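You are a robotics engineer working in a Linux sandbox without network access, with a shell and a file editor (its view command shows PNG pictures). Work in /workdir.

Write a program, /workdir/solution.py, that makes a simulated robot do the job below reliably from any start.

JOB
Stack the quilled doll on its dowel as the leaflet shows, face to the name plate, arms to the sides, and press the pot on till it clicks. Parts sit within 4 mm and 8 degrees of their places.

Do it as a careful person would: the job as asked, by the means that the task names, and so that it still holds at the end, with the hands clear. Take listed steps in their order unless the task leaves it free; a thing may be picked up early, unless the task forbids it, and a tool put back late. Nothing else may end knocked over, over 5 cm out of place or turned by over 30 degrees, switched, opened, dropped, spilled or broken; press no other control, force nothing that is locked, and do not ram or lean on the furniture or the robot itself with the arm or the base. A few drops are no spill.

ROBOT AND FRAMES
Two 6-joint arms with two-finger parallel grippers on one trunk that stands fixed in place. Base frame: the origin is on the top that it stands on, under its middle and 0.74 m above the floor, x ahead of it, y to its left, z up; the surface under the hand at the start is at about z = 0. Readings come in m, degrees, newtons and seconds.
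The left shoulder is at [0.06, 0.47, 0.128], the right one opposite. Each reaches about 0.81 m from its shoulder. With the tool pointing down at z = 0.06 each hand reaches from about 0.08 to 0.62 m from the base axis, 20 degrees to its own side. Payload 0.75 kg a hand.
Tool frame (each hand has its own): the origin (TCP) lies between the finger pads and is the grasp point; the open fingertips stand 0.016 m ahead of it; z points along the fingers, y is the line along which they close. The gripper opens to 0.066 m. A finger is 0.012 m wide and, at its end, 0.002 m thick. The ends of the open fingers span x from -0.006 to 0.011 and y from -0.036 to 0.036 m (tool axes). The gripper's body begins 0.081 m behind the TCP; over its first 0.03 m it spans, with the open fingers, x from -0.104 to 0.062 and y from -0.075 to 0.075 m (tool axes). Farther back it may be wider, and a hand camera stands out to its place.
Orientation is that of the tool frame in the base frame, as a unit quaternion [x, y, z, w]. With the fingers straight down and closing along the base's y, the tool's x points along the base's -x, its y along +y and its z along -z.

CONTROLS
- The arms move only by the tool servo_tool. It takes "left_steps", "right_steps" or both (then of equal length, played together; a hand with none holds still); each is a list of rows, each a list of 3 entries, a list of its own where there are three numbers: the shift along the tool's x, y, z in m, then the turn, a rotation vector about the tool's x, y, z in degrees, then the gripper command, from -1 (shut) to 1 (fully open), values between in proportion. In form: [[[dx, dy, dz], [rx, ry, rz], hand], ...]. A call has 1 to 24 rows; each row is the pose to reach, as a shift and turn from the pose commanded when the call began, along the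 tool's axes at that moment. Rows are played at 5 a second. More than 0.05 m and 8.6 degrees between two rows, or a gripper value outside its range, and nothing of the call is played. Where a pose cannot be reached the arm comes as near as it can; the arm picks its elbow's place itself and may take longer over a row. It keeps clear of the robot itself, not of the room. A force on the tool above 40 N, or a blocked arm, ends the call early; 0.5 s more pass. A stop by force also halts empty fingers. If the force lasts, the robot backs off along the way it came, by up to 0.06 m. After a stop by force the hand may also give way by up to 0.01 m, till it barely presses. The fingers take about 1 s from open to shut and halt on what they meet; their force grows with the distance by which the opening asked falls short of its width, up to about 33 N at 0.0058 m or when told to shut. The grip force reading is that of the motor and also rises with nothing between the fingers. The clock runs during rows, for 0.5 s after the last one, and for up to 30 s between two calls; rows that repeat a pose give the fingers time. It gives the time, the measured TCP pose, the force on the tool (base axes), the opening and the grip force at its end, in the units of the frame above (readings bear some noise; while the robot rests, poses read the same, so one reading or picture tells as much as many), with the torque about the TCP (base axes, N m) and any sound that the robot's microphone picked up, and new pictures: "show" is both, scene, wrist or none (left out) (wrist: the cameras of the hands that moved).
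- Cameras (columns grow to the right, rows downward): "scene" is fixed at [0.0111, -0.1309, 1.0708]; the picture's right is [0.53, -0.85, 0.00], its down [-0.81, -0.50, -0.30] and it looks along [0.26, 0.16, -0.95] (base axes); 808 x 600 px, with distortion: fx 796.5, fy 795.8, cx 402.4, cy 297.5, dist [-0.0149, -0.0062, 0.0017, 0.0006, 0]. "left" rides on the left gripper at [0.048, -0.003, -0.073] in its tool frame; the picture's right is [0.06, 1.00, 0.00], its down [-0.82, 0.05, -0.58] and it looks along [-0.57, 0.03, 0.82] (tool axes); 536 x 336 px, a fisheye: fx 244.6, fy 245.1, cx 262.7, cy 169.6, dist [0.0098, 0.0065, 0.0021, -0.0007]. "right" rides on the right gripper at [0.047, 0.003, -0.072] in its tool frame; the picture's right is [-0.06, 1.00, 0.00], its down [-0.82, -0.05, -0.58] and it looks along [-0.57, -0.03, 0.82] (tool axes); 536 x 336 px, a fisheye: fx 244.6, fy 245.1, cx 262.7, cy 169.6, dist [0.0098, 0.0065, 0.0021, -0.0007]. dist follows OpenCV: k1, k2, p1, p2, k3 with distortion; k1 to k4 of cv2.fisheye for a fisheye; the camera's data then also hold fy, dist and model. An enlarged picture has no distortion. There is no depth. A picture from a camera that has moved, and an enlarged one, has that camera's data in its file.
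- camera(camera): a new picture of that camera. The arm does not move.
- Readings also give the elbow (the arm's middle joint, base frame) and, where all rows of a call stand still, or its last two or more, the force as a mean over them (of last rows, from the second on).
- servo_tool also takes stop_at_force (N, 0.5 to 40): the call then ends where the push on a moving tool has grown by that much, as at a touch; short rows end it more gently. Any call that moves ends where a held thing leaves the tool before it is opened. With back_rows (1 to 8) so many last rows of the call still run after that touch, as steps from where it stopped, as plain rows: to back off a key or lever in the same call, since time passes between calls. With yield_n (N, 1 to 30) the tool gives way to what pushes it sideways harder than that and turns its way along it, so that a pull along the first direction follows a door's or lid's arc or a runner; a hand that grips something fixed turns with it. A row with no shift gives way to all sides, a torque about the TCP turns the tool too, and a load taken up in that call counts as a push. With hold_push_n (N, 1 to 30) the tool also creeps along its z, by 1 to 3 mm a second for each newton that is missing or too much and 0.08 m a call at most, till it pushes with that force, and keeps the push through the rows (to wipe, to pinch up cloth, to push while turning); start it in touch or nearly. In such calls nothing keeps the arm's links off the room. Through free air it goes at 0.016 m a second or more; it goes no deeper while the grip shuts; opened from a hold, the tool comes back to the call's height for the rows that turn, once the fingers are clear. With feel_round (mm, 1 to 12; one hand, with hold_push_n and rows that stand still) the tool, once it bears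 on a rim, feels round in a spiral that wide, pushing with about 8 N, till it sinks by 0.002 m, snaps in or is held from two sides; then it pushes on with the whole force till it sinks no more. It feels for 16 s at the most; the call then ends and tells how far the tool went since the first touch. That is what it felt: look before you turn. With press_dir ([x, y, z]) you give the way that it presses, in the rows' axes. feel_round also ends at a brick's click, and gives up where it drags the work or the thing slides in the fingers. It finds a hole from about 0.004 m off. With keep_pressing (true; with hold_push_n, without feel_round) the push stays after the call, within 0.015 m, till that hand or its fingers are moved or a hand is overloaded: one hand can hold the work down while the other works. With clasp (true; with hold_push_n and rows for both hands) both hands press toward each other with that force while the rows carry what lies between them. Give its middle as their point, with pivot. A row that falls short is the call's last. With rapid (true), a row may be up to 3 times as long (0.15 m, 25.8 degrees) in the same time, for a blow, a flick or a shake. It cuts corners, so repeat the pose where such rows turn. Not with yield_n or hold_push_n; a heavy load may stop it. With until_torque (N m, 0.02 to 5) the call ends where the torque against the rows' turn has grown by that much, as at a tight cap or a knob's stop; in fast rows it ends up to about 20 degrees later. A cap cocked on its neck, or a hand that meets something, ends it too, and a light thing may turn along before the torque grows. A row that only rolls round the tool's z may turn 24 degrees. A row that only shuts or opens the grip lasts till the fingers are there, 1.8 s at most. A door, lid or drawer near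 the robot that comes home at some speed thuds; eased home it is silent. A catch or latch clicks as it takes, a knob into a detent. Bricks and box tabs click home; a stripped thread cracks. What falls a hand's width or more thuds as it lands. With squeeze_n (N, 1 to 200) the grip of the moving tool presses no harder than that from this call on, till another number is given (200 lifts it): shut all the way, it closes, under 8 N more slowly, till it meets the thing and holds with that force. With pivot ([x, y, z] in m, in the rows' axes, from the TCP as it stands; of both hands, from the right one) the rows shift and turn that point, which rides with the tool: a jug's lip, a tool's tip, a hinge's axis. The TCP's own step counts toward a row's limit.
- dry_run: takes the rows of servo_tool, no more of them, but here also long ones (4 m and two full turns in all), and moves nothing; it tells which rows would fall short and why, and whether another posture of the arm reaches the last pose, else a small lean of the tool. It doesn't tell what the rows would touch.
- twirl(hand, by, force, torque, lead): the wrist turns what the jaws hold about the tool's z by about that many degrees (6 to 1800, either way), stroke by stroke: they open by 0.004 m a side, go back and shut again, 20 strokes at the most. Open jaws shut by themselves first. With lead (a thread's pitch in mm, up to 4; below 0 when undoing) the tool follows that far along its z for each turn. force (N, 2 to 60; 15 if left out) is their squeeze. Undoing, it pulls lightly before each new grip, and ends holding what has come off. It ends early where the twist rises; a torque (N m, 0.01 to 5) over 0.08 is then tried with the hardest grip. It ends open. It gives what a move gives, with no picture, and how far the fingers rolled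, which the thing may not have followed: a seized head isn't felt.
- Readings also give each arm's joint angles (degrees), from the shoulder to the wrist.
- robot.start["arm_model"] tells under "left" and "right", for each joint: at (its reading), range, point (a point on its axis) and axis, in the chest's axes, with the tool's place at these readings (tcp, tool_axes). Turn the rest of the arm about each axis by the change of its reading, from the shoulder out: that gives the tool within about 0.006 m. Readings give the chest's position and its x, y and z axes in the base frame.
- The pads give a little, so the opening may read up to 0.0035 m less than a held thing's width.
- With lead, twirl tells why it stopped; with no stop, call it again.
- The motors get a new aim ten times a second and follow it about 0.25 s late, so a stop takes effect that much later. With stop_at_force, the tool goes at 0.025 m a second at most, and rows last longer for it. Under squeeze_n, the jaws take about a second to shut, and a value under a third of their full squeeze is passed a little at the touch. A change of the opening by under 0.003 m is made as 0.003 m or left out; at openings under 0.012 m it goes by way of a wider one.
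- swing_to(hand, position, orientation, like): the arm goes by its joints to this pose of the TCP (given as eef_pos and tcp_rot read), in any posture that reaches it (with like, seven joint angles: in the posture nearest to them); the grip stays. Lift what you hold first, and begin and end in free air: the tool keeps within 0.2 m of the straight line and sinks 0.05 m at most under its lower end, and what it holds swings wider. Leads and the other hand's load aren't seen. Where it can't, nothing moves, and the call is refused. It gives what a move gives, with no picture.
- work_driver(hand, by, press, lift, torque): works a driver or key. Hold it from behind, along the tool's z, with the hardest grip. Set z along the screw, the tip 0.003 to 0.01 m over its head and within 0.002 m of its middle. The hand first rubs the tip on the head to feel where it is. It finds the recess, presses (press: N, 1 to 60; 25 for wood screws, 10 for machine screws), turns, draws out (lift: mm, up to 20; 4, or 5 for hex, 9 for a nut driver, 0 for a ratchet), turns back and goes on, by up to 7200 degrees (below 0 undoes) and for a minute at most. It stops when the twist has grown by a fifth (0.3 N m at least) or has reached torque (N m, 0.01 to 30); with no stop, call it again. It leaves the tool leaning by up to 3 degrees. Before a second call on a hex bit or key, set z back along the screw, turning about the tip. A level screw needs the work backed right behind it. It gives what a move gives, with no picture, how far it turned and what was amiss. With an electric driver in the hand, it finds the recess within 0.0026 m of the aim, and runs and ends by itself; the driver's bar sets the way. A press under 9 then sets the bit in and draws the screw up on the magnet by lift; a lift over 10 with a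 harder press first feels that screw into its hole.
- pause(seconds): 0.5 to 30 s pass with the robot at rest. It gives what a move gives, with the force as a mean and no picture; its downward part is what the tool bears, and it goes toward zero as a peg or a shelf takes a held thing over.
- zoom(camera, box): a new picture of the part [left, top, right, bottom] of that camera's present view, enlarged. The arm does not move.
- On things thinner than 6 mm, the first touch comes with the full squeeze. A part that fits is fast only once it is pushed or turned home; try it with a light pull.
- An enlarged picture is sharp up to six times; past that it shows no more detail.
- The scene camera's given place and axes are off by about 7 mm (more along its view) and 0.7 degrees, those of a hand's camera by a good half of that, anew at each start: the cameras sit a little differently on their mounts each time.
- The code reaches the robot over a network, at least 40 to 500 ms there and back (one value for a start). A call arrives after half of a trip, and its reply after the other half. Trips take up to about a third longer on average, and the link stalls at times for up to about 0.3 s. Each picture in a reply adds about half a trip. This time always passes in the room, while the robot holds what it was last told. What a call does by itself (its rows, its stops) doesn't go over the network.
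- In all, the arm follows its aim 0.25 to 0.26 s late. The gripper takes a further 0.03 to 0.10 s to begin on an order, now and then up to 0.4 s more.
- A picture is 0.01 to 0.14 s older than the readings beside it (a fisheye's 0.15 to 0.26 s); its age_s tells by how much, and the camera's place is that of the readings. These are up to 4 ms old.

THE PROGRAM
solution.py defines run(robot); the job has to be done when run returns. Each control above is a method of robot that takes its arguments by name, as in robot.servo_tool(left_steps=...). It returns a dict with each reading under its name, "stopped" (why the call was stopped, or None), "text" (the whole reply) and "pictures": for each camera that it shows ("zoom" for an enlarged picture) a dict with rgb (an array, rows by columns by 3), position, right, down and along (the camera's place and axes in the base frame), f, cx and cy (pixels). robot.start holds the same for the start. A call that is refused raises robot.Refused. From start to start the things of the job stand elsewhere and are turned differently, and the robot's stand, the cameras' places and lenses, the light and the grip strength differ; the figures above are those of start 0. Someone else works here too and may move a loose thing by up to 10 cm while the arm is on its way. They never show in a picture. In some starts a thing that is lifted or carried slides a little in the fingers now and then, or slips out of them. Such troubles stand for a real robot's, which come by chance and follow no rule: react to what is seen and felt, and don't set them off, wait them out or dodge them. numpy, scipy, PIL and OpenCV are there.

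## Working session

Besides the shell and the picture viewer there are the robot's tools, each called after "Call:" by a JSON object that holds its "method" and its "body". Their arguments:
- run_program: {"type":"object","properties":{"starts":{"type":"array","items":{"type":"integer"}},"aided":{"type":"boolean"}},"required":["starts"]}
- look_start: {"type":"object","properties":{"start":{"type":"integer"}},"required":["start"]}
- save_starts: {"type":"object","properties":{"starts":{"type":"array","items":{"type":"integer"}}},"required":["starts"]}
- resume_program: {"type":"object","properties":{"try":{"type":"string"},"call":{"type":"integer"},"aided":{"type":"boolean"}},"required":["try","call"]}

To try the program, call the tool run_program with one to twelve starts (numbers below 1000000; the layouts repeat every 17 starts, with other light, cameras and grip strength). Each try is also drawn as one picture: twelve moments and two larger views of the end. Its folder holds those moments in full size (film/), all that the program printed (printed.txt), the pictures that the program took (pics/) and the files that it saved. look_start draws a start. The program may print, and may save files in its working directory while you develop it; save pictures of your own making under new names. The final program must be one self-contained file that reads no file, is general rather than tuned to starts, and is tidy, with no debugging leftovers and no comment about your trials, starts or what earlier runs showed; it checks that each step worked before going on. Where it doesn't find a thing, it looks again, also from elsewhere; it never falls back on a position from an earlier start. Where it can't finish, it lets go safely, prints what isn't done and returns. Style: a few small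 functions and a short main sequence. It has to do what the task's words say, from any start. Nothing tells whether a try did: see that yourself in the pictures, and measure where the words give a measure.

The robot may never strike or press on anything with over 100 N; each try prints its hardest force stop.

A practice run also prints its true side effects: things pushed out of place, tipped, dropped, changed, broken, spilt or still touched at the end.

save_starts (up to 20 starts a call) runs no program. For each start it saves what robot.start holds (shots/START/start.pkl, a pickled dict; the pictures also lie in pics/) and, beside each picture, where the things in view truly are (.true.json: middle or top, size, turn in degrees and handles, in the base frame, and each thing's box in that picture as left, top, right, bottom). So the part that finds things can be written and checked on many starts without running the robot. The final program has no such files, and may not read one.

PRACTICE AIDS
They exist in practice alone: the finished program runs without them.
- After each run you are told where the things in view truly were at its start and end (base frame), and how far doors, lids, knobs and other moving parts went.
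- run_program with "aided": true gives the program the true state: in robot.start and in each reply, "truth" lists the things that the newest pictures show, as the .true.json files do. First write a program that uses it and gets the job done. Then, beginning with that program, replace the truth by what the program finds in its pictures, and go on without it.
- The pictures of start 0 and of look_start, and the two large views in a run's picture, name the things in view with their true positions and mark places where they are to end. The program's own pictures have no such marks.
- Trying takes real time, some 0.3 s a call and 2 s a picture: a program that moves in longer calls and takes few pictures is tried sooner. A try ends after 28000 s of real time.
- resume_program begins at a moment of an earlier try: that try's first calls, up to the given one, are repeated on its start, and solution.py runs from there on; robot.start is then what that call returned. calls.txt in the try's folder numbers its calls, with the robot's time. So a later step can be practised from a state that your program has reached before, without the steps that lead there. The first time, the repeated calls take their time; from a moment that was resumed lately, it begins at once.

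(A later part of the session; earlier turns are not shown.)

View /workdir/v/a.png

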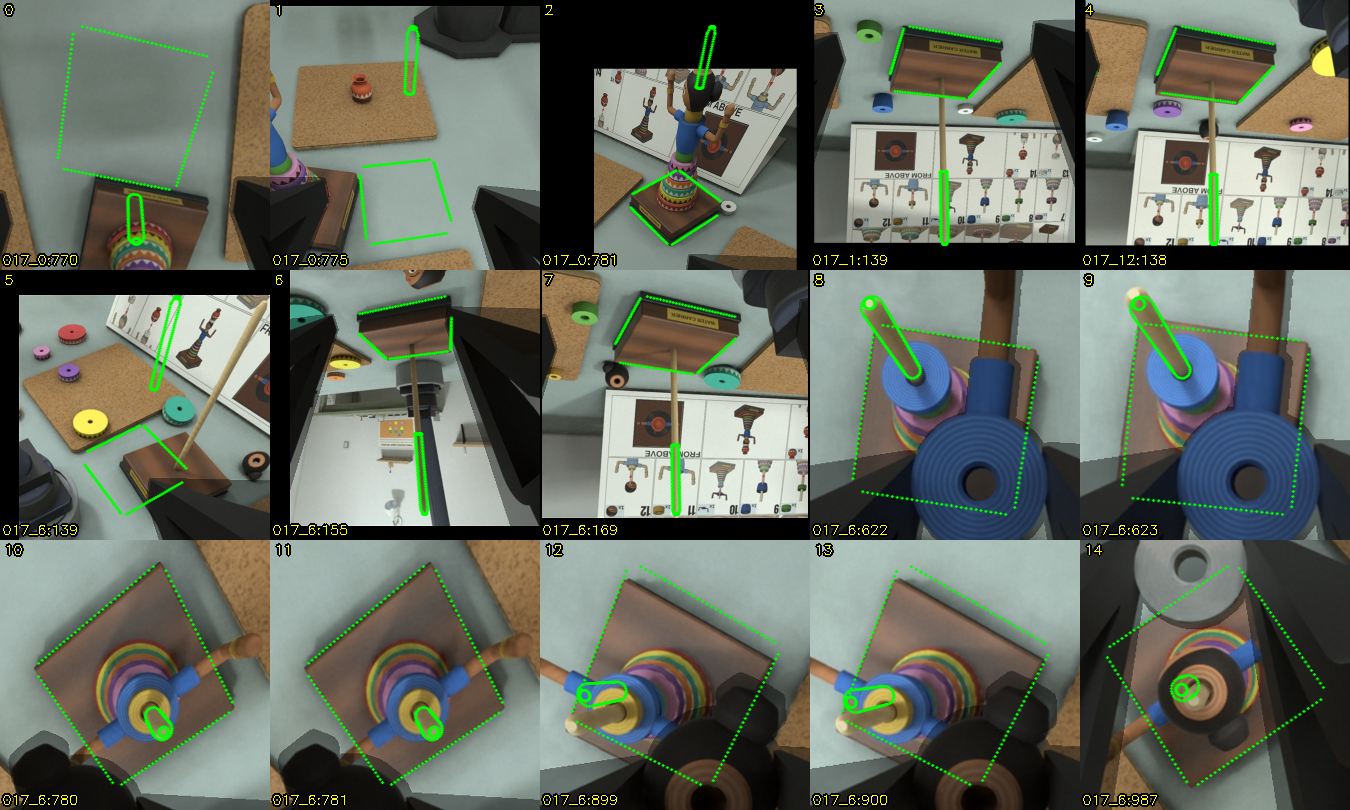

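```bash
cd /workdir && wc -l src/*.py && cat src/h_task.py
```

```text
  106 src/a_geom.py
  185 src/b_models.py
  263 src/c_vision.py
  181 src/d_arm.py
   72 src/e_calib.py
  148 src/f_scene.py
  159 src/g_plan.py
  298 src/h_task.py
 1412 total
# ---------------------------------------------------------------- finding things

SURVEY = [  # for the left hand: its place, its heading as seen from the shoulder, its tilt
    ((0.30, 0.30, 0.24), 30, 15), ((0.20, 0.30, 0.26), 110, 30), ((0.34, 0.32, 0.26), 150, 35),
    ((0.34, 0.18, 0.26), 110, 25), ((0.26, 0.04, 0.25), 150, 30), ((0.18, 0.14, 0.23), 100, 40),
    ((0.20, 0.20, 0.24), -40, 15), ((0.24, 0.24, 0.24), -110, 30)]


def tour(arm):
    """Take the arm over its side of the table and home again, giving a wide view at each stop."""
    for place, heading, tilt in SURVEY:
        place = np.multiply(place, [1, arm.sign, 1])
        x, y, _ = arm.shoulder - place
        arm.swing(arm.joints_for(shift(place) @ hand_turn(np.degrees(np.arctan2(y, x)) + arm.sign * heading, tilt)))
        yield arm.photograph()
    arm.swing(arm.joints_for(arm.home))


def first_survey(scene):
    """Calibrate the arms and their cameras and map the table."""
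    wide, cork, fingers = ({arm: [] for arm in scene.arms} for _ in range(3))
    for arm in scene.arms:
        for view in tour(arm):
            wide[arm].append(view.picture)
            arm.gain *= TABLE_RGB / table_colour(np.array([arm.view_of(p).colours_at(NEAR_TABLE) for p in wide[arm]]))
            fingers[arm].append(arm.photograph(2.3, (263, 135)))
            inward = cv2.distanceTransform(np.pad(cork_mask(arm.view_of(view.picture)), 1), cv2.DIST_L2, 3)
            if inward.max() > 10:
                cork[arm].append(arm.look_at(view.on_level(np.array(cv2.minMaxLoc(inward)[3]), BOARD_TOP), 0.26).picture)
    calibrate({arm: list(map(arm.view_of, wide[arm] + cork[arm])) for arm in scene.arms}, fingers)
    take_stock(scene, [arm.view_of(picture) for arm in scene.arms for picture in wide[arm]])


def survey_again(scene):
    go_home(scene)
    take_stock(scene, [view for arm in scene.arms for view in tour(arm)])


def go_home(scene):
    bring(scene, scene.arms[0], scene.arms[0].home)


def take_stock(scene, views):
    scene.map(views)
    for part in reversed(scene.loose):
        with suppress(Setback):
            examine(scene, part)
    find_name_plate(scene)


def fit_stand(scene, view):
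    shape, last = Stand(seat_height(LEAFLET_ORDER[len(scene.stacked)])), raised(scene.stand, -origin(scene.stand)[2])
    starts = shift(grid([-6, 0, 6], [-6, 0, 6], [0]) * MM) @ last
    rough = [fit_edges(view, shape, start, (18, 12, 8, 6), firmness=(1, 1, 3000, 1e6, 1e6, 1))[0] for start in starts]
    return max((fit_edges(view, shape, pose, (5, 4, 3, 3), last, (1, 1, 500, 300, 300, 1)) for pose in rough),
               key=lambda entry: entry[1].mean())


def sight_stand(scene, view):
    """Measure the stand's pose anew."""
    pose, fits = fit_stand(scene, view)
    if fits.mean() < 0.45 or abs(origin(pose)[2]) > 8 * MM:
        raise Setback("the stand is not where it was")
    scene.stand = shift(transform(pose, DOWEL_TOP * UP)[0] - DOWEL_TOP * UP) @ turn("z", yaw_of(pose))


def find_stand(scene, arm):
    """Measure the stand's pose from where the arm is, or else search for it; gives the arm that saw it."""
    for _ in range(5):
        with suppress(Setback):
            sight_stand(scene, arm.without_load(arm.look_at(origin(scene.stand) + 0.06 * UP, 0.24)))
            return arm
        arm = go_and_face(scene, origin(scene.stand), next(scene.sides))
        scene.map_stand(plan_view([arm.photograph()]))
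    raise Setback("the stand cannot be found")


def find_name_plate(scene):
    """Look at the stand's sides in turn, and give it the one with the brass plate as its front."""
    plate = grid([BASE_HALF + MM], np.linspace(-0.02, 0.02, 30), np.linspace(0.011, 0.019, 6))
    for _ in range(8):
        arm = find_stand(scene, go_and_face(scene, transform(scene.stand, plate).mean(0), unit(scene.stand[:3, 0] + 0.7 * UP)))
        points = transform(scene.stand, plate)
        view = arm.look_at(points.mean(0), 0.15)
        strips = points + np.linspace(-4 * MM, 4 * MM, 17)[:, None, None] * scene.stand[:3, 0]
        if colour_map(np.nan_to_num(view.colours_at(strips)), "brass").mean(1).max() > 0.4:
            return
        scene.stand = scene.stand @ turn("z", 90)
    raise Setback("the name plate cannot be found")


def sight_part(scene, arm, part, guess, margin):
    """Measure the pose of a part that is at rest, from where the arm is."""
    rivals = [ARMS] if part is BODICE and not scene.at_dowel(guess) else []
    pose = locate(arm.look_at(origin(guess), 2 * (part.extent + margin)), part, guess, rivals)
    if tilt_of(pose) < 4:
        pose = moved_to(turn("z", yaw_of(pose)), origin(pose))
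    scene.loose[part] = [scene.rested(part, pose)]
    return pose


def examine(scene, part):
    """Look closely at and around the places where the part may be, and give its pose."""
    for guess in scene.loose[part]:
        arm = go_and_face(scene, origin(guess), next(scene.sides), part)
        with suppress(Setback):
            return sight_part(scene, arm, part, guess, 0.025)
        for spot in scene.spots(scene.plan_without_leaflet([arm.photograph()]), part):
            with suppress(Setback):
                return sight_part(scene, arm, part, spot, 0.025)
    raise Setback(f"the {part.name} cannot be found")


# ---------------------------------------------------------------- handling parts

SQUEEZE = 16


def measure_hold(arm):
    """See how the part sits in the fingers."""
    if arm.width < 3 * MM:
        raise Setback(f"the {arm.part.name} is not in the fingers")
    view = arm.look_at(origin(arm.pose @ arm.hold), 2 * arm.part.extent + 0.025)
    hand = view.pose @ inverse(arm.mount)
    arm.hold = inverse(hand) @ locate(view, arm.part, hand @ arm.hold)


def approach(scene, part):
    """Bring a hand over the part: gives the arm, the part's pose as seen from there, and the grip."""
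    for _ in range(3):
        planned = scene.loose[part][0]
        arm, grip = plan_grip(scene, part, planned)
        bring(scene, arm, raised(planned @ grip, scene.clearance(planned)))
        seen = sight_part(scene, arm, part, planned, 0.018)
        if apart(planned, scene.loose[part][0]) < 5 * MM and difference(part, planned, seen) < 6:
            return arm, seen, moved_to(planned, origin(seen)) @ grip
    raise Setback(f"the {part.name} does not lie still")


def pick_up(scene, part):
    arm, pose, hand = approach(scene, part)
    arm.set_opening(wide_enough(part))
    arm.settle(raised(hand, part.above + 7 * MM), (1.5 * MM, 1.5 * MM, 3 * MM))
    arm.settle(hand, (1.5 * MM, 1.5 * MM, MM))
    arm.part, arm.hold = part, inverse(arm.pose) @ pose
    arm.set_opening(0, squeeze_n=SQUEEZE)
    rise(scene, arm)
    measure_hold(arm)
    return arm


def rise(scene, arm):
    arm.glide(raised(arm.pose, scene.clearance(arm.pose)), 0.02 if arm.part and scene.at_dowel(arm.pose, 0.03) else 0.06)


def let_go(scene, arm):
    """Open the fingers a little, draw them back and lift the hand clear."""
    scene.loose[arm.part], arm.part = [arm.pose @ arm.hold], None
    arm.set_opening(arm.width + 9 * MM)
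    arm.line(arm.pose @ shift(-0.025 * UP), 0.01)
    rise(scene, arm)
    arm.opening = OPEN


def over_seat(scene, arm, height):
    """The nearest hand pose that holds the part in line with the dowel, this high over its seat."""
    return raised(turned_like(arm.part, scene.seat(arm.part), arm.pose @ arm.hold), height) @ inverse(arm.hold)


def carry_to_dowel(scene, arm):
    """Take the part to where the dowel shows past it; true if the dowel is seen where it was."""
    part = arm.part
    hands = scene.seat(part) @ turn("z", np.arange(0, 360, part.period or 10)) @ inverse(arm.hold)
    cost = threading_cost(scene, arm, part, hands)[0]
    if cost.min() == np.inf:
        raise Setback(f"the {part.name} needs another grip")
    travel(scene, arm, lookout(scene, arm, raised(hands[cost.argmin()], run_of(part) + 18 * MM)))
    measure_hold(arm)
    with suppress(Setback):
        sight_stand(scene, arm.without_load(arm.look_at(origin(scene.stand) + 0.12 * UP, 0.16)))
        return True
    find_stand(scene, arm)
    return False


def enter_tip(scene, arm):
    """Lower the part onto the tip of the dowel; true if it has gone on."""
    part, tip = arm.part, run_of(arm.part)
    arm.settle(over_seat(scene, arm, tip + 14 * MM), (2 * MM, 2 * MM, 5 * MM))
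    measure_hold(arm)
    arm.line(over_seat(scene, arm, tip + 7 * MM))
    arm.settle(over_seat(scene, arm, tip + 3 * MM), (1.1 * MM, 1.1 * MM, 4 * MM))
    arm.glide(over_seat(scene, arm, tip - 10 * MM), 5 * MM)
    measure_hold(arm)
    pose = arm.pose @ arm.hold
    return scene.at_dowel(pose, 3 * MM) and origin(pose)[2] < seat_height(part) + tip - 3 * MM and tilt_of(pose) < 10


def guide_down(scene, arm):
    """Take the part down the dowel as far as the hand can follow."""
    slide = threading_cost(scene, arm, arm.part, over_seat(scene, arm, 0)[None])[1][0]
    arm.glide(over_seat(scene, arm, min(slide + MM, run_of(arm.part) - 12 * MM)))


def press_home(scene, arm):
    """Push the pot straight down till it clicks."""
    arm.set_opening(0, squeeze_n=200)
    for _ in range(20):
        if arm.heard_click or arm.push > 34:
            break
        arm.line(over_seat(scene, arm, origin(arm.pose @ arm.hold)[2] - seat_height(POT) - 1.2 * MM))
    if not arm.heard_click:
        raise Setback("the pot has not clicked")


def thread_on(scene, arm):
    for _ in range(4):
        if carry_to_dowel(scene, arm):
            if enter_tip(scene, arm):
                return press_home(scene, arm) if arm.part is POT else guide_down(scene, arm)
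            rise(scene, arm)
    raise Setback(f"the {arm.part.name} does not go on the dowel")


def free_hands(scene):
    """After a setback: lift the hands clear and stand what they still hold on the table."""
    for arm in scene.arms:
        if apart(arm.pose, arm.home) > 0.03:
            rise(scene, arm)
        if arm.part and arm.width > 3 * MM:
            with suppress(Setback):
                measure_hold(arm)
            hand = resting_place(scene, arm)
            travel(scene, arm, raised(hand, 0.04))
            arm.glide(hand, 0.01)
            let_go(scene, arm)
        elif arm.part:
            scene.loose[arm.part] += [moved_to(np.eye(4), origin(arm.pose) * [1, 1, 0])]
        arm.part, arm.opening = None, OPEN


def is_seated(scene, arm, part):
    """Look at the doll from where the arm is; true if the part is in its place."""
    seat = scene.seat(part)
    try:
        pose = locate(arm.look_at(origin(seat), 2 * part.extent + 0.04), part, seat)
    except Setback:
        return False
    rise = (origin(pose) - origin(seat))[2]
    if rise > -7 * MM:
        scene.loose[part] = [pose]
    return (scene.at_dowel(pose, 6 * MM) and abs(rise) < 7 * MM and difference(part, seat, pose) < (5 if part.period else 12)
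            and (part is not POT or any(arm.heard_click for arm in scene.arms)))


def add_part(scene, part):
    """Work on a part till it is seen in its place on the dowel."""
    for attempt in range(9):
        try:
            if attempt:
                free_hands(scene)
                onlooker = go_and_face(scene, origin(scene.seat(part)), next(scene.sides), part)
                if is_seated(scene, find_stand(scene, onlooker), part):
                    return
            if attempt % 3 == 2:
                survey_again(scene)
            if attempt or not scene.loose[part]:
                examine(scene, part)
            arm = pick_up(scene, part)
            thread_on(scene, arm)
            let_go(scene, arm)
            if is_seated(scene, arm, part):
                return
        except Setback as setback:
            print(f"Setback: {setback}.")
    raise Setback(f"the {part.name} could not be put in its place")


def run(robot):
    scene = Scene([Arm(robot, "left"), Arm(robot, "right")])
    try:
        for arm in scene.arms:
            arm.line(arm.home)
        first_survey(scene)
        build_doll(scene)
    except Setback as setback:
        missing = ", ".join(part.name for part in LEAFLET_ORDER[len(scene.stacked):])
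        print(f"Stopping: {setback}. Not in place: {missing}.")
        with suppress(Setback):
            free_hands(scene)
    go_home(scene)


def build_doll(scene):
    for part in LEAFLET_ORDER[len(scene.stacked):]:
        add_part(scene, part)
        scene.stacked.append(part)
        del scene.loose[part]
```

```bash
cd /workdir && cat src/g_plan.py src/d_arm.py
```

```text
# ---------------------------------------------------------------- planning

FINGER_BALLS = np.array([(-2.4, 1, 14.8, 1.5), (5, 1, 14.8, 1.5), (-3, 2, 8, 3.5), (8, 2, 8, 3.5), (-4, 4, -3, 6),
                         (10, 4, -3, 6), (-5, 7, -18, 10), (13, 7, -18, 10), (-7, 13, -38, 16), (15, 13, -38, 16),
                         (0, 18, -62, 27)]) * MM  # x, y, z and radius
HAND_BALLS = np.array([(0, y, -101, 26) for y in (-60, -30, 0, 30, 60)]
                      + [(53, 0, -80, 17), (35, 0, -105, 22), (-93, 10, -116, 26), (-93, -10, -116, 26),
                         (-65, 0, -124, 28), (0, 0, -135, 38), (0, 0, -175, 46), (0, 0, -210, 50)]) * MM
SIGHT_LINE = unit(np.array([-0.46, 0, 0.89]))  # from the camera past the fingertips, in the hand's axes
CRUISE = DOWEL_TOP + 0.04


def room(arm, joints, blocks, opening, load=None, ample=1.5 * MM):
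    """The arm's least gap to the blocks; 1 is ample, which is more for bulkier members."""
    finger = FINGER_BALLS + [0, opening / 2, 0, 0]
    balls = np.vstack([finger, finger * [1, -1, 1, 1], HAND_BALLS])
    if load:
        balls = np.vstack([balls, np.insert(transform(arm.hold, load.points[::len(load.points) // 24]), 3, 4 * MM, 1)])
    poses = arm.pose_at(joints)
    forearm = np.linspace(elbow_place(arm.shoulder, joints), origin(poses @ shift(-HAND_LENGTH * UP)), 6, axis=-2)
    centres, radii = np.concatenate([transform(poses, balls[:, :3]), forearm], -2), np.r_[balls[:, 3], [0.04] * 6]
    gaps = np.min([block.distance(centres.reshape(-1, 3)) for block in blocks], axis=0).reshape(centres.shape[:-1])
    return ((gaps - radii) / (ample + radii / 4)).min(-1)


def awkwardness(arm, joints, blocks, opening, load=None):
    """Small where there is room and the joints are far from their limits, infinite where it cannot be."""
    leeway = np.minimum(joints - JOINT_RANGE[0], JOINT_RANGE[1] - joints).min(-1)
    cost, within = np.full(leeway.shape, np.inf), leeway > 0
    if within.any():
        gap = room(arm, joints[within], blocks, opening, load)
        cost[within] = np.where(gap > 0, 2 * np.exp(-1.5 * abs(gap)), np.inf)
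    return cost + np.exp(-np.maximum(leeway, 0) / 8)


def travel(scene, arm, goal):
    """Take the hand up, across and down to a pose, raising or drawing back the arm for more room."""
    detours = np.array([(0, -back, back - up, 0, 0, 0) for back in (0, 12, 30) for up in (0, 8, 20)])
    blocks, start, end = scene.obstacles(arm) + [hand_block(scene.other(arm).pose)], arm.joints, arm.joints_for(goal)

    def leg(a, b):
        gap = room(arm, np.linspace(a, b, int(abs(b - a).max() / 6) + 6), blocks, arm.width, arm.part, 0.02)
        return np.linalg.norm((b - a)[..., :3], axis=-1) / 100 + 8 * np.exp(-3 * gap.min(0))

    out, back = (np.clip(arm.joints_for(raised(T, max(CRUISE - origin(T)[2], 0))) + detours, *JOINT_RANGE)
                 for T in (arm.pose, goal))
    cost = leg(start, out)[:, None] + leg(out[:, None], back) + leg(back, end)
    i, k = np.unravel_index(cost.argmin(), cost.shape)
    arm.swing(out[i], back[k], end)


def bring(scene, arm, goal):
    """Send the other arm home, then take this one to a pose."""
    other = scene.other(arm)
    if not other.is_home:
        travel(scene, other, other.home)
    travel(scene, arm, goal)


def go_and_face(scene, point, side, part=None):
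    """Bring a free hand's camera to face a point, as nearly as may be from the given side."""
    heading, tilt, distance = grid(range(0, 360, 20), range(-30, 61, 15), [0.17, 0.22, 0.28, 0.34]).T
    berth, options = [post(origin(scene.stand), DOWEL_TOP, 0.08), post((0, 0), 0.04, 9)], []
    for arm in (arm for arm in scene.arms if not arm.part):
        poses = shift(point) @ hand_turn(heading, tilt) @ shift(-origin(arm.mount) - distance[:, None] * SIGHT_LINE)
        outward = -rotate(poses, SIGHT_LINE)
        sight = point + np.linspace(0.02, 0.17, 20)[:, None, None] * outward
        hidden = np.any([block.distance(sight) < 5 * MM for block in scene.obstacles(arm, part)], axis=(0, 1))
        joints = arm.joints_for(poses)
        cost = (awkwardness(arm, joints, scene.obstacles(arm) + berth, OPEN + 0.02) + 3 * hidden - 4 * outward @ side
                + 3 * distance + abs(joints - arm.joints).max(1) / 500 - joints[:, 2] / 200)
        options.append((cost.min(), arm, poses[cost.argmin()]))
    cost, arm, pose = min(options, key=lambda option: option[0])
    if cost == np.inf:
        raise Setback("no camera can get near enough")
    bring(scene, arm, pose)
    return arm


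def grips_on(part):
    """Hand poses in the part's frame, by tilt and heading, and whether the fingers fit there."""
    tilt, heading = np.meshgrid(np.arange(-154, 155, 7), np.arange(0, 360, 10), indexing="ij")
    depth = max(17.5 * MM - part.below, 9 * MM)
    pinch = np.stack([(1.3 - 3 * np.clip(tilt / 30, -1, 1)) * MM, 0 * tilt, depth + 0 * tilt], -1)
    grips = hand_turn(heading, tilt) @ shift(-pinch)
    x, y, z = np.moveaxis(transform(inverse(grips), part.points), -1, 0) / MM
    under_finger = (z < 19) & (x > -12 + 0.31 * z) & (x < 16 - 0.41 * z)
    return grips, tilt, (abs(y) * under_finger).max(-1) < part.radius / MM + 0.5


def wide_enough(part):
    return min(2 * part.radius + 12 * MM, OPEN)


def pick_cost(scene, arm, part, hands):
    """How awkward it is to take up or set down a part with these hand poses."""
    joints = arm.joints_for(np.array([raised(hands, height) for height in (0, 0.02, 0.04)]))
    return awkwardness(arm, joints, scene.obstacles(arm, part), wide_enough(part)).max(0)


def run_of(part):
    """How far the part travels from the tip of the dowel to its seat."""
    return DOWEL_TOP + part.below - seat_height(part)


def threading_cost(scene, arm, part, hands):
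    """How awkward it is to bring a part down to these hand poses, and how far it is left to slide."""
    rises = (run_of(part) + 20 * MM) * np.linspace(1, 0, 14) ** 1.3
    joints = arm.joints_for(np.array([raised(hands, rise) for rise in rises]))
    cost = np.maximum.accumulate(awkwardness(arm, joints, scene.obstacles(arm, part), 2 * part.radius + 8 * MM))
    cost = np.moveaxis(cost, 0, -1) + np.where(rises <= max(rises[0] - 0.08, 6 * MM * (part is not POT)), 25 * rises, np.inf)
    return cost.min(-1), rises[cost.argmin(-1)]


def plan_grip(scene, part, pose):
    """The arm and grip with which the part can be taken up and threaded on, or else set down better."""
    grips, tilt, fits = grips_on(part)
    options = []
    for arm in scene.arms:
        cost = pick_cost(scene, arm, part, pose @ grips) + np.where(fits, ((tilt - 20) / 60) ** 2, np.inf)
        rows = np.isfinite(cost).any(1)
        if rows.any():
            threading = np.minimum(threading_cost(scene, arm, part, scene.seat(part) @ grips[rows])[0], 10)
            cost[rows] += np.min([np.roll(threading, k // 10, 1) for k in range(0, 360, part.period or 10)], axis=0)
            options.append((cost.min(), arm, grips.reshape(-1, 4, 4)[cost.argmin()]))
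    if not options:
        raise Setback(f"no hand can get at the {part.name}")
    return min(options, key=lambda option: option[0])[1:]


def lookout(scene, arm, over):
    """A hand pose near the one over the dowel from which the dowel shows past the part held."""
    across, along, rise = grid(np.linspace(-0.04, 0.04, 5), np.linspace(-0.1, 0.1, 21), [0, 0.015, 0.03]).T
    poses = shift(across[:, None] * over[:3, 1] + along[:, None] * np.cross(UP, over[:3, 1])) @ raised(over, rise)
    view = arm.without_load(arm.photograph())
    free = cv2.distanceTransform(np.uint8(np.pad(view.clear[90:-90, 20:-20], [(90, 90), (20, 20)])), cv2.DIST_L2, 3)
    dowel = grid([0], [0], np.linspace(DOWEL_TOP - 0.02, DOWEL_TOP, 24))
    marks = transform(scene.stand, np.vstack([dowel, grid([-0.048, 0, 0.048], [-0.048, 0, 0.048], [BASE_TOP])]))
    shows = sample(np.minimum(free / 25, 1), view.project(transform(arm.pose @ inverse(poses), marks)), 0).mean(1)
    cost = awkwardness(arm, arm.joints_for(poses), scene.obstacles(arm), arm.width, arm.part)
    return poses[np.argmin(np.minimum(cost, 99) / 4 - 4 * shows + 5 * apart(poses, over))]


def resting_place(scene, arm):
    """A hand pose that stands its part on a free bit of table near the stand, as upright as may be."""
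    part, blocks = arm.part, scene.obstacles(arm)
    places = grid(np.arange(0.1, 0.45, 0.03), np.arange(-0.42, 0.43, 0.03), [BOARD_TOP])
    gap = np.sort([block.distance(places) for block in blocks], axis=0)[1]
    places = places[gap > part.extent + 0.03] * [1, 1, 0]
    turns = hand_turn(*grid(range(0, 360, 30), range(-44, 45, 4)).T)
    lowest = transform(turns @ arm.hold, part.points)[..., 2].min(1)
    hands = shift(places[:, None]) @ raised(turns, MM - lowest)
    cost = (np.array([pick_cost(scene, arm, part, hand) for hand in hands]) + 4 * apart(hands, scene.stand)
            + abs(wrap(tilt_of(turns @ arm.hold), 180 if part.two_sided else 360)) / 10)
    if not np.isfinite(cost).any():
        raise Setback(f"there is no room to set the {part.name} down")
    return hands.reshape(-1, 4, 4)[cost.argmin()]


# ---------------------------------------------------------------- the arms

UPPER_ARM, FOREARM, HAND_LENGTH = np.array([0.06, 0, 0.3]), 0.3, 0.2
JOINT_RANGE = np.array([(-150, -98, 25, -160, 18, -168), (150, 66, 170, 160, 121, 168)])  # with margins
SAG = np.array([0, 0.55, 0.7, 0, 0, 0])  # degrees that the joints hang below their command
PLAY = np.array([0.26, 0.44, 0.46, 0.1, 0.1, 0.1])  # and that friction holds them back
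OPEN = 66 * MM
BEARING = 14  # newtons; a downward push beyond this is more than friction
WIDE = 1.4  # the least enlargement used


def tool_pose(shoulder, joints):
    q = np.moveaxis(joints, -1, 0)
    return (shift(shoulder) @ turn("z", q[0]) @ turn("y", q[1]) @ shift(UPPER_ARM) @ turn("y", q[2])
            @ shift(FOREARM * UP) @ turn("z", q[3]) @ turn("y", q[4]) @ turn("z", q[5]) @ shift(HAND_LENGTH * UP))


def joint_angles(shoulder, T):
    """Joint angles for tool pose(s); a pose beyond reach gives a stretched arm."""
    x, y, z = np.moveaxis(origin(T) - HAND_LENGTH * T[..., :3, 2] - shoulder, -1, 0)
    upper, span = np.linalg.norm(UPPER_ARM), np.sqrt(x * x + y * y + z * z)
    rise, fall = (np.degrees(np.arccos(np.clip((a * a + span * span - b * b) / (2 * a * span), -1, 1)))
                  for a, b in ((upper, FOREARM), (FOREARM, upper)))
    swing, lean = np.degrees([np.arctan2(y, x), np.arctan2(np.hypot(x, y), z)])
    crank = np.degrees(np.arctan2(UPPER_ARM[0], UPPER_ARM[2]))
    W = turn("y", -lean - fall) @ turn("z", -swing) @ T
    twist, roll = np.degrees([np.arctan2(W[..., 1, 2], W[..., 0, 2]), np.arctan2(W[..., 2, 1], -W[..., 2, 0])])
    return np.stack([swing, lean - rise - crank, rise + fall + crank, twist, tilt_of(W), roll], -1)


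def elbow_place(shoulder, joints):
    return origin(shift(shoulder) @ turn("z", joints[..., 0]) @ turn("y", joints[..., 1]) @ shift(UPPER_ARM))


def hand_turn(heading, tilt):
    """Fingers down, the camera's side toward the heading and raised by the tilt."""
    return turn("z", heading) @ turn("y", np.negative(tilt)) @ turn("x", 180)


class Arm:
    """An arm with its gripper and camera. Joint angles are as read; poses are the true ones."""

    def __init__(self, robot, side):
        self.robot, self.side, self.sign = robot, side, 1 if side == "left" else -1
        self.shoulder = np.array([0.06, 0.47 * self.sign, 0.128])
        self.home = shift([0.27, 0.42 * self.sign, 0.25]) @ hand_turn(180, 0)
        self.offsets, self.tool = np.zeros(6), np.eye(4)  # errors of the joints and of the fingers' place
        self.slack = np.zeros(6)  # how far friction holds each joint back at present
        self.opening, self.part, self.hold = OPEN, None, None  # `hold` is the held part's pose in the hand
        self.heard_click = False
        self.read(robot.start)
        self.lens = robot.start["pictures"][side]
        self.mount = self.stated_mount = inverse(self.pose) @ camera_pose(self.lens)
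        self.gain = TABLE_RGB / table_colour(self.lens["rgb"][:120, 150:390])

    def read(self, reply, at_rest=False):
        turned = spin(Rotation.from_quat(reply[f"{self.side}_tcp_rot"]).as_rotvec())
        self.joints = joint_angles(self.shoulder, shift(reply[f"{self.side}_eef_pos"]) @ turned)
        self.width, self.push = reply[f"{self.side}_width"], reply[f"{self.side}_wrist_force"][2]
        self.reply, self.at_rest = reply, at_rest
        self.heard_click |= "click" in reply["text"]

    def call(self, control, **arguments):
        try:
            return getattr(self.robot, control)(**arguments)
        except self.robot.Refused as refusal:
            raise Setback(f"the robot refused: {refusal}") from refusal

    def pose_at(self, joints):
        return tool_pose(self.shoulder, joints + self.offsets) @ self.tool

    def joints_for(self, poses):
        return joint_angles(self.shoulder, poses @ inverse(self.tool)) - self.offsets

    @property
    def pose(self):
        return self.pose_at(self.joints)

    @property
    def is_home(self):
        return apart(self.pose, self.home) < 0.03

    @property
    def is_empty(self):
        """Whether the fingers have shut on nothing thicker than the dowel."""
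        return self.width < 7 * MM

    def servo(self, steps, **options):
        grip = float(2 * self.opening / OPEN - 1)
        rows = [[origin(T).tolist(), np.degrees(rotvec_of(T)).tolist(), grip] for T in steps]
        self.read(self.call("servo_tool", **{f"{self.side}_steps": rows}, **options))

    def follow(self, path, **options):
        """Play up to 24 rows of joint angles, shifted so as to make up for the joints' friction."""
        path = np.array([self.joints, *path]) - SAG + self.slack
        poses, nudged = tool_pose(self.shoulder, path), tool_pose(self.shoulder, path[:, None] + 0.001 * np.eye(6))
        leads = np.zeros((len(path), 3))
        for row in range(1, len(path)):
            J = np.c_[origin(nudged[row]) - origin(poses[row]), rotvec_of(nudged[row] @ inverse(poses[row]))].T / 0.001
            lost, redo = np.zeros(6), np.linalg.pinv(J)[:, :3] @ J[:3]
            for _ in range(12):
                lost = np.clip(self.slack + path[row] - path[row - 1] + redo @ lost, -PLAY, PLAY) - self.slack
            self.slack = self.slack + lost
            leads[row:] += J[:3] @ lost
        self.servo((inverse(poses[0]) @ shift(leads) @ poses)[1:], **options)
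        if self.reply["stopped"]:
            self.slack = np.minimum(SAG, PLAY)
            raise Setback(f"the {self.side} arm {self.reply['stopped']}")

    def swing(self, *stations):
        """Go by the joints through the given sets of joint angles."""
        rows = [self.joints]
        for joints in stations:
            poses = self.pose_at(np.linspace(rows[-1], joints, 21))
            steps = inverse(poses[:-1]) @ poses[1:]
            count = 20 * max(np.linalg.norm(origin(steps), axis=1).max() / 0.028, angle_of(steps).max() / 7.5)
            rows.extend(np.linspace(rows[-1], joints, int(count) + 2)[1:])
        for first in range(0, len(rows) - 1, 23):
            self.follow(rows[first:first + 24])

    def line(self, pose, stride=0.025, **options):
        """Go straight to a pose; a turn too small for the wrist to follow is left out."""
        start = self.pose
        way, twist = origin(pose) - origin(start), rotvec_of(pose @ inverse(start))
        twist *= np.linalg.norm(twist) > 0.015
        count = min(int(max(np.linalg.norm(way) / stride, np.linalg.norm(twist) / 0.1)) + 1, 24)
        share = np.linspace(0, 1, count + 1)[1:, None]
        self.follow(self.joints_for(moved_to(spin(share * twist) @ start, origin(start) + share * way)), **options)

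    def glide(self, pose, stretch=0.02):
        """Go straight to a pose, correcting the way after each stretch; false if the hand bears on something."""
        start = self.pose
        for place in np.linspace(origin(start), origin(pose), int(apart(start, pose) / stretch) + 2)[1:]:
            self.line(moved_to(pose, place), stretch / 3)
            if self.push > BEARING and place[2] < origin(start)[2]:
                return False
        return True

    def settle(self, pose, tolerance=(MM, MM, MM)):
        """Go straight to a pose and correct what the soft joints leave over."""
        for _ in range(8):
            self.line(pose, 0.01)
            if np.linalg.norm((origin(pose) - origin(self.pose)) / tolerance) < 1 or self.push > BEARING:
                break
        if apart(pose, self.pose) > 5 * MM:
            raise Setback(f"the {self.side} hand is held back")

    def set_opening(self, opening, **options):
        self.opening = min(opening, OPEN)
        self.servo([np.eye(4)] * 2, **options)

    def photograph(self, zoom=WIDE, middle=(268, 168)):
        if not self.at_rest:
            self.read(self.call("pause", seconds=0.5), at_rest=True)
        half = np.array([268, 168]) / zoom
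        middle = np.clip(middle, half, [536, 336] - half)
        box = np.r_[middle - half, middle + half].astype(int).tolist()
        return self.view_of(self.call("zoom", camera=self.side, box=box)["pictures"]["zoom"])

    def look_at(self, point, span):
        """An enlarged view of about `span` metres around a point."""
        x, y, z = transform(inverse(self.pose @ self.mount), point)[0]
        off_axis = np.arctan2(np.hypot(x, y), z) * unit(np.array([x, y]))
        zoom = 536 / self.lens["f"] * np.linalg.norm([x, y, z]) / span
        return self.photograph(np.clip(zoom, WIDE, 6), [self.lens["cx"], self.lens["cy"]] + self.lens["f"] * off_axis)

    def true_camera(self, stated):
        return self.pose_at(joint_angles(self.shoulder, stated @ inverse(self.stated_mount))) @ self.mount

    def view_of(self, picture):
        view = View(picture, self.true_camera(camera_pose(picture)), self.gain)
        for side in (-1, 1):
            view.hide(transform(view.pose @ inverse(self.mount), (FINGER + [0, self.width / 2, 0]) * [1, side, 1]))
        return view

    def without_load(self, view):
        for lathe in self.part.lathes if self.part else []:
            view.hide(transform(self.pose @ self.hold, lathe.surface(1.5 * MM)[0]))
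        return view
```

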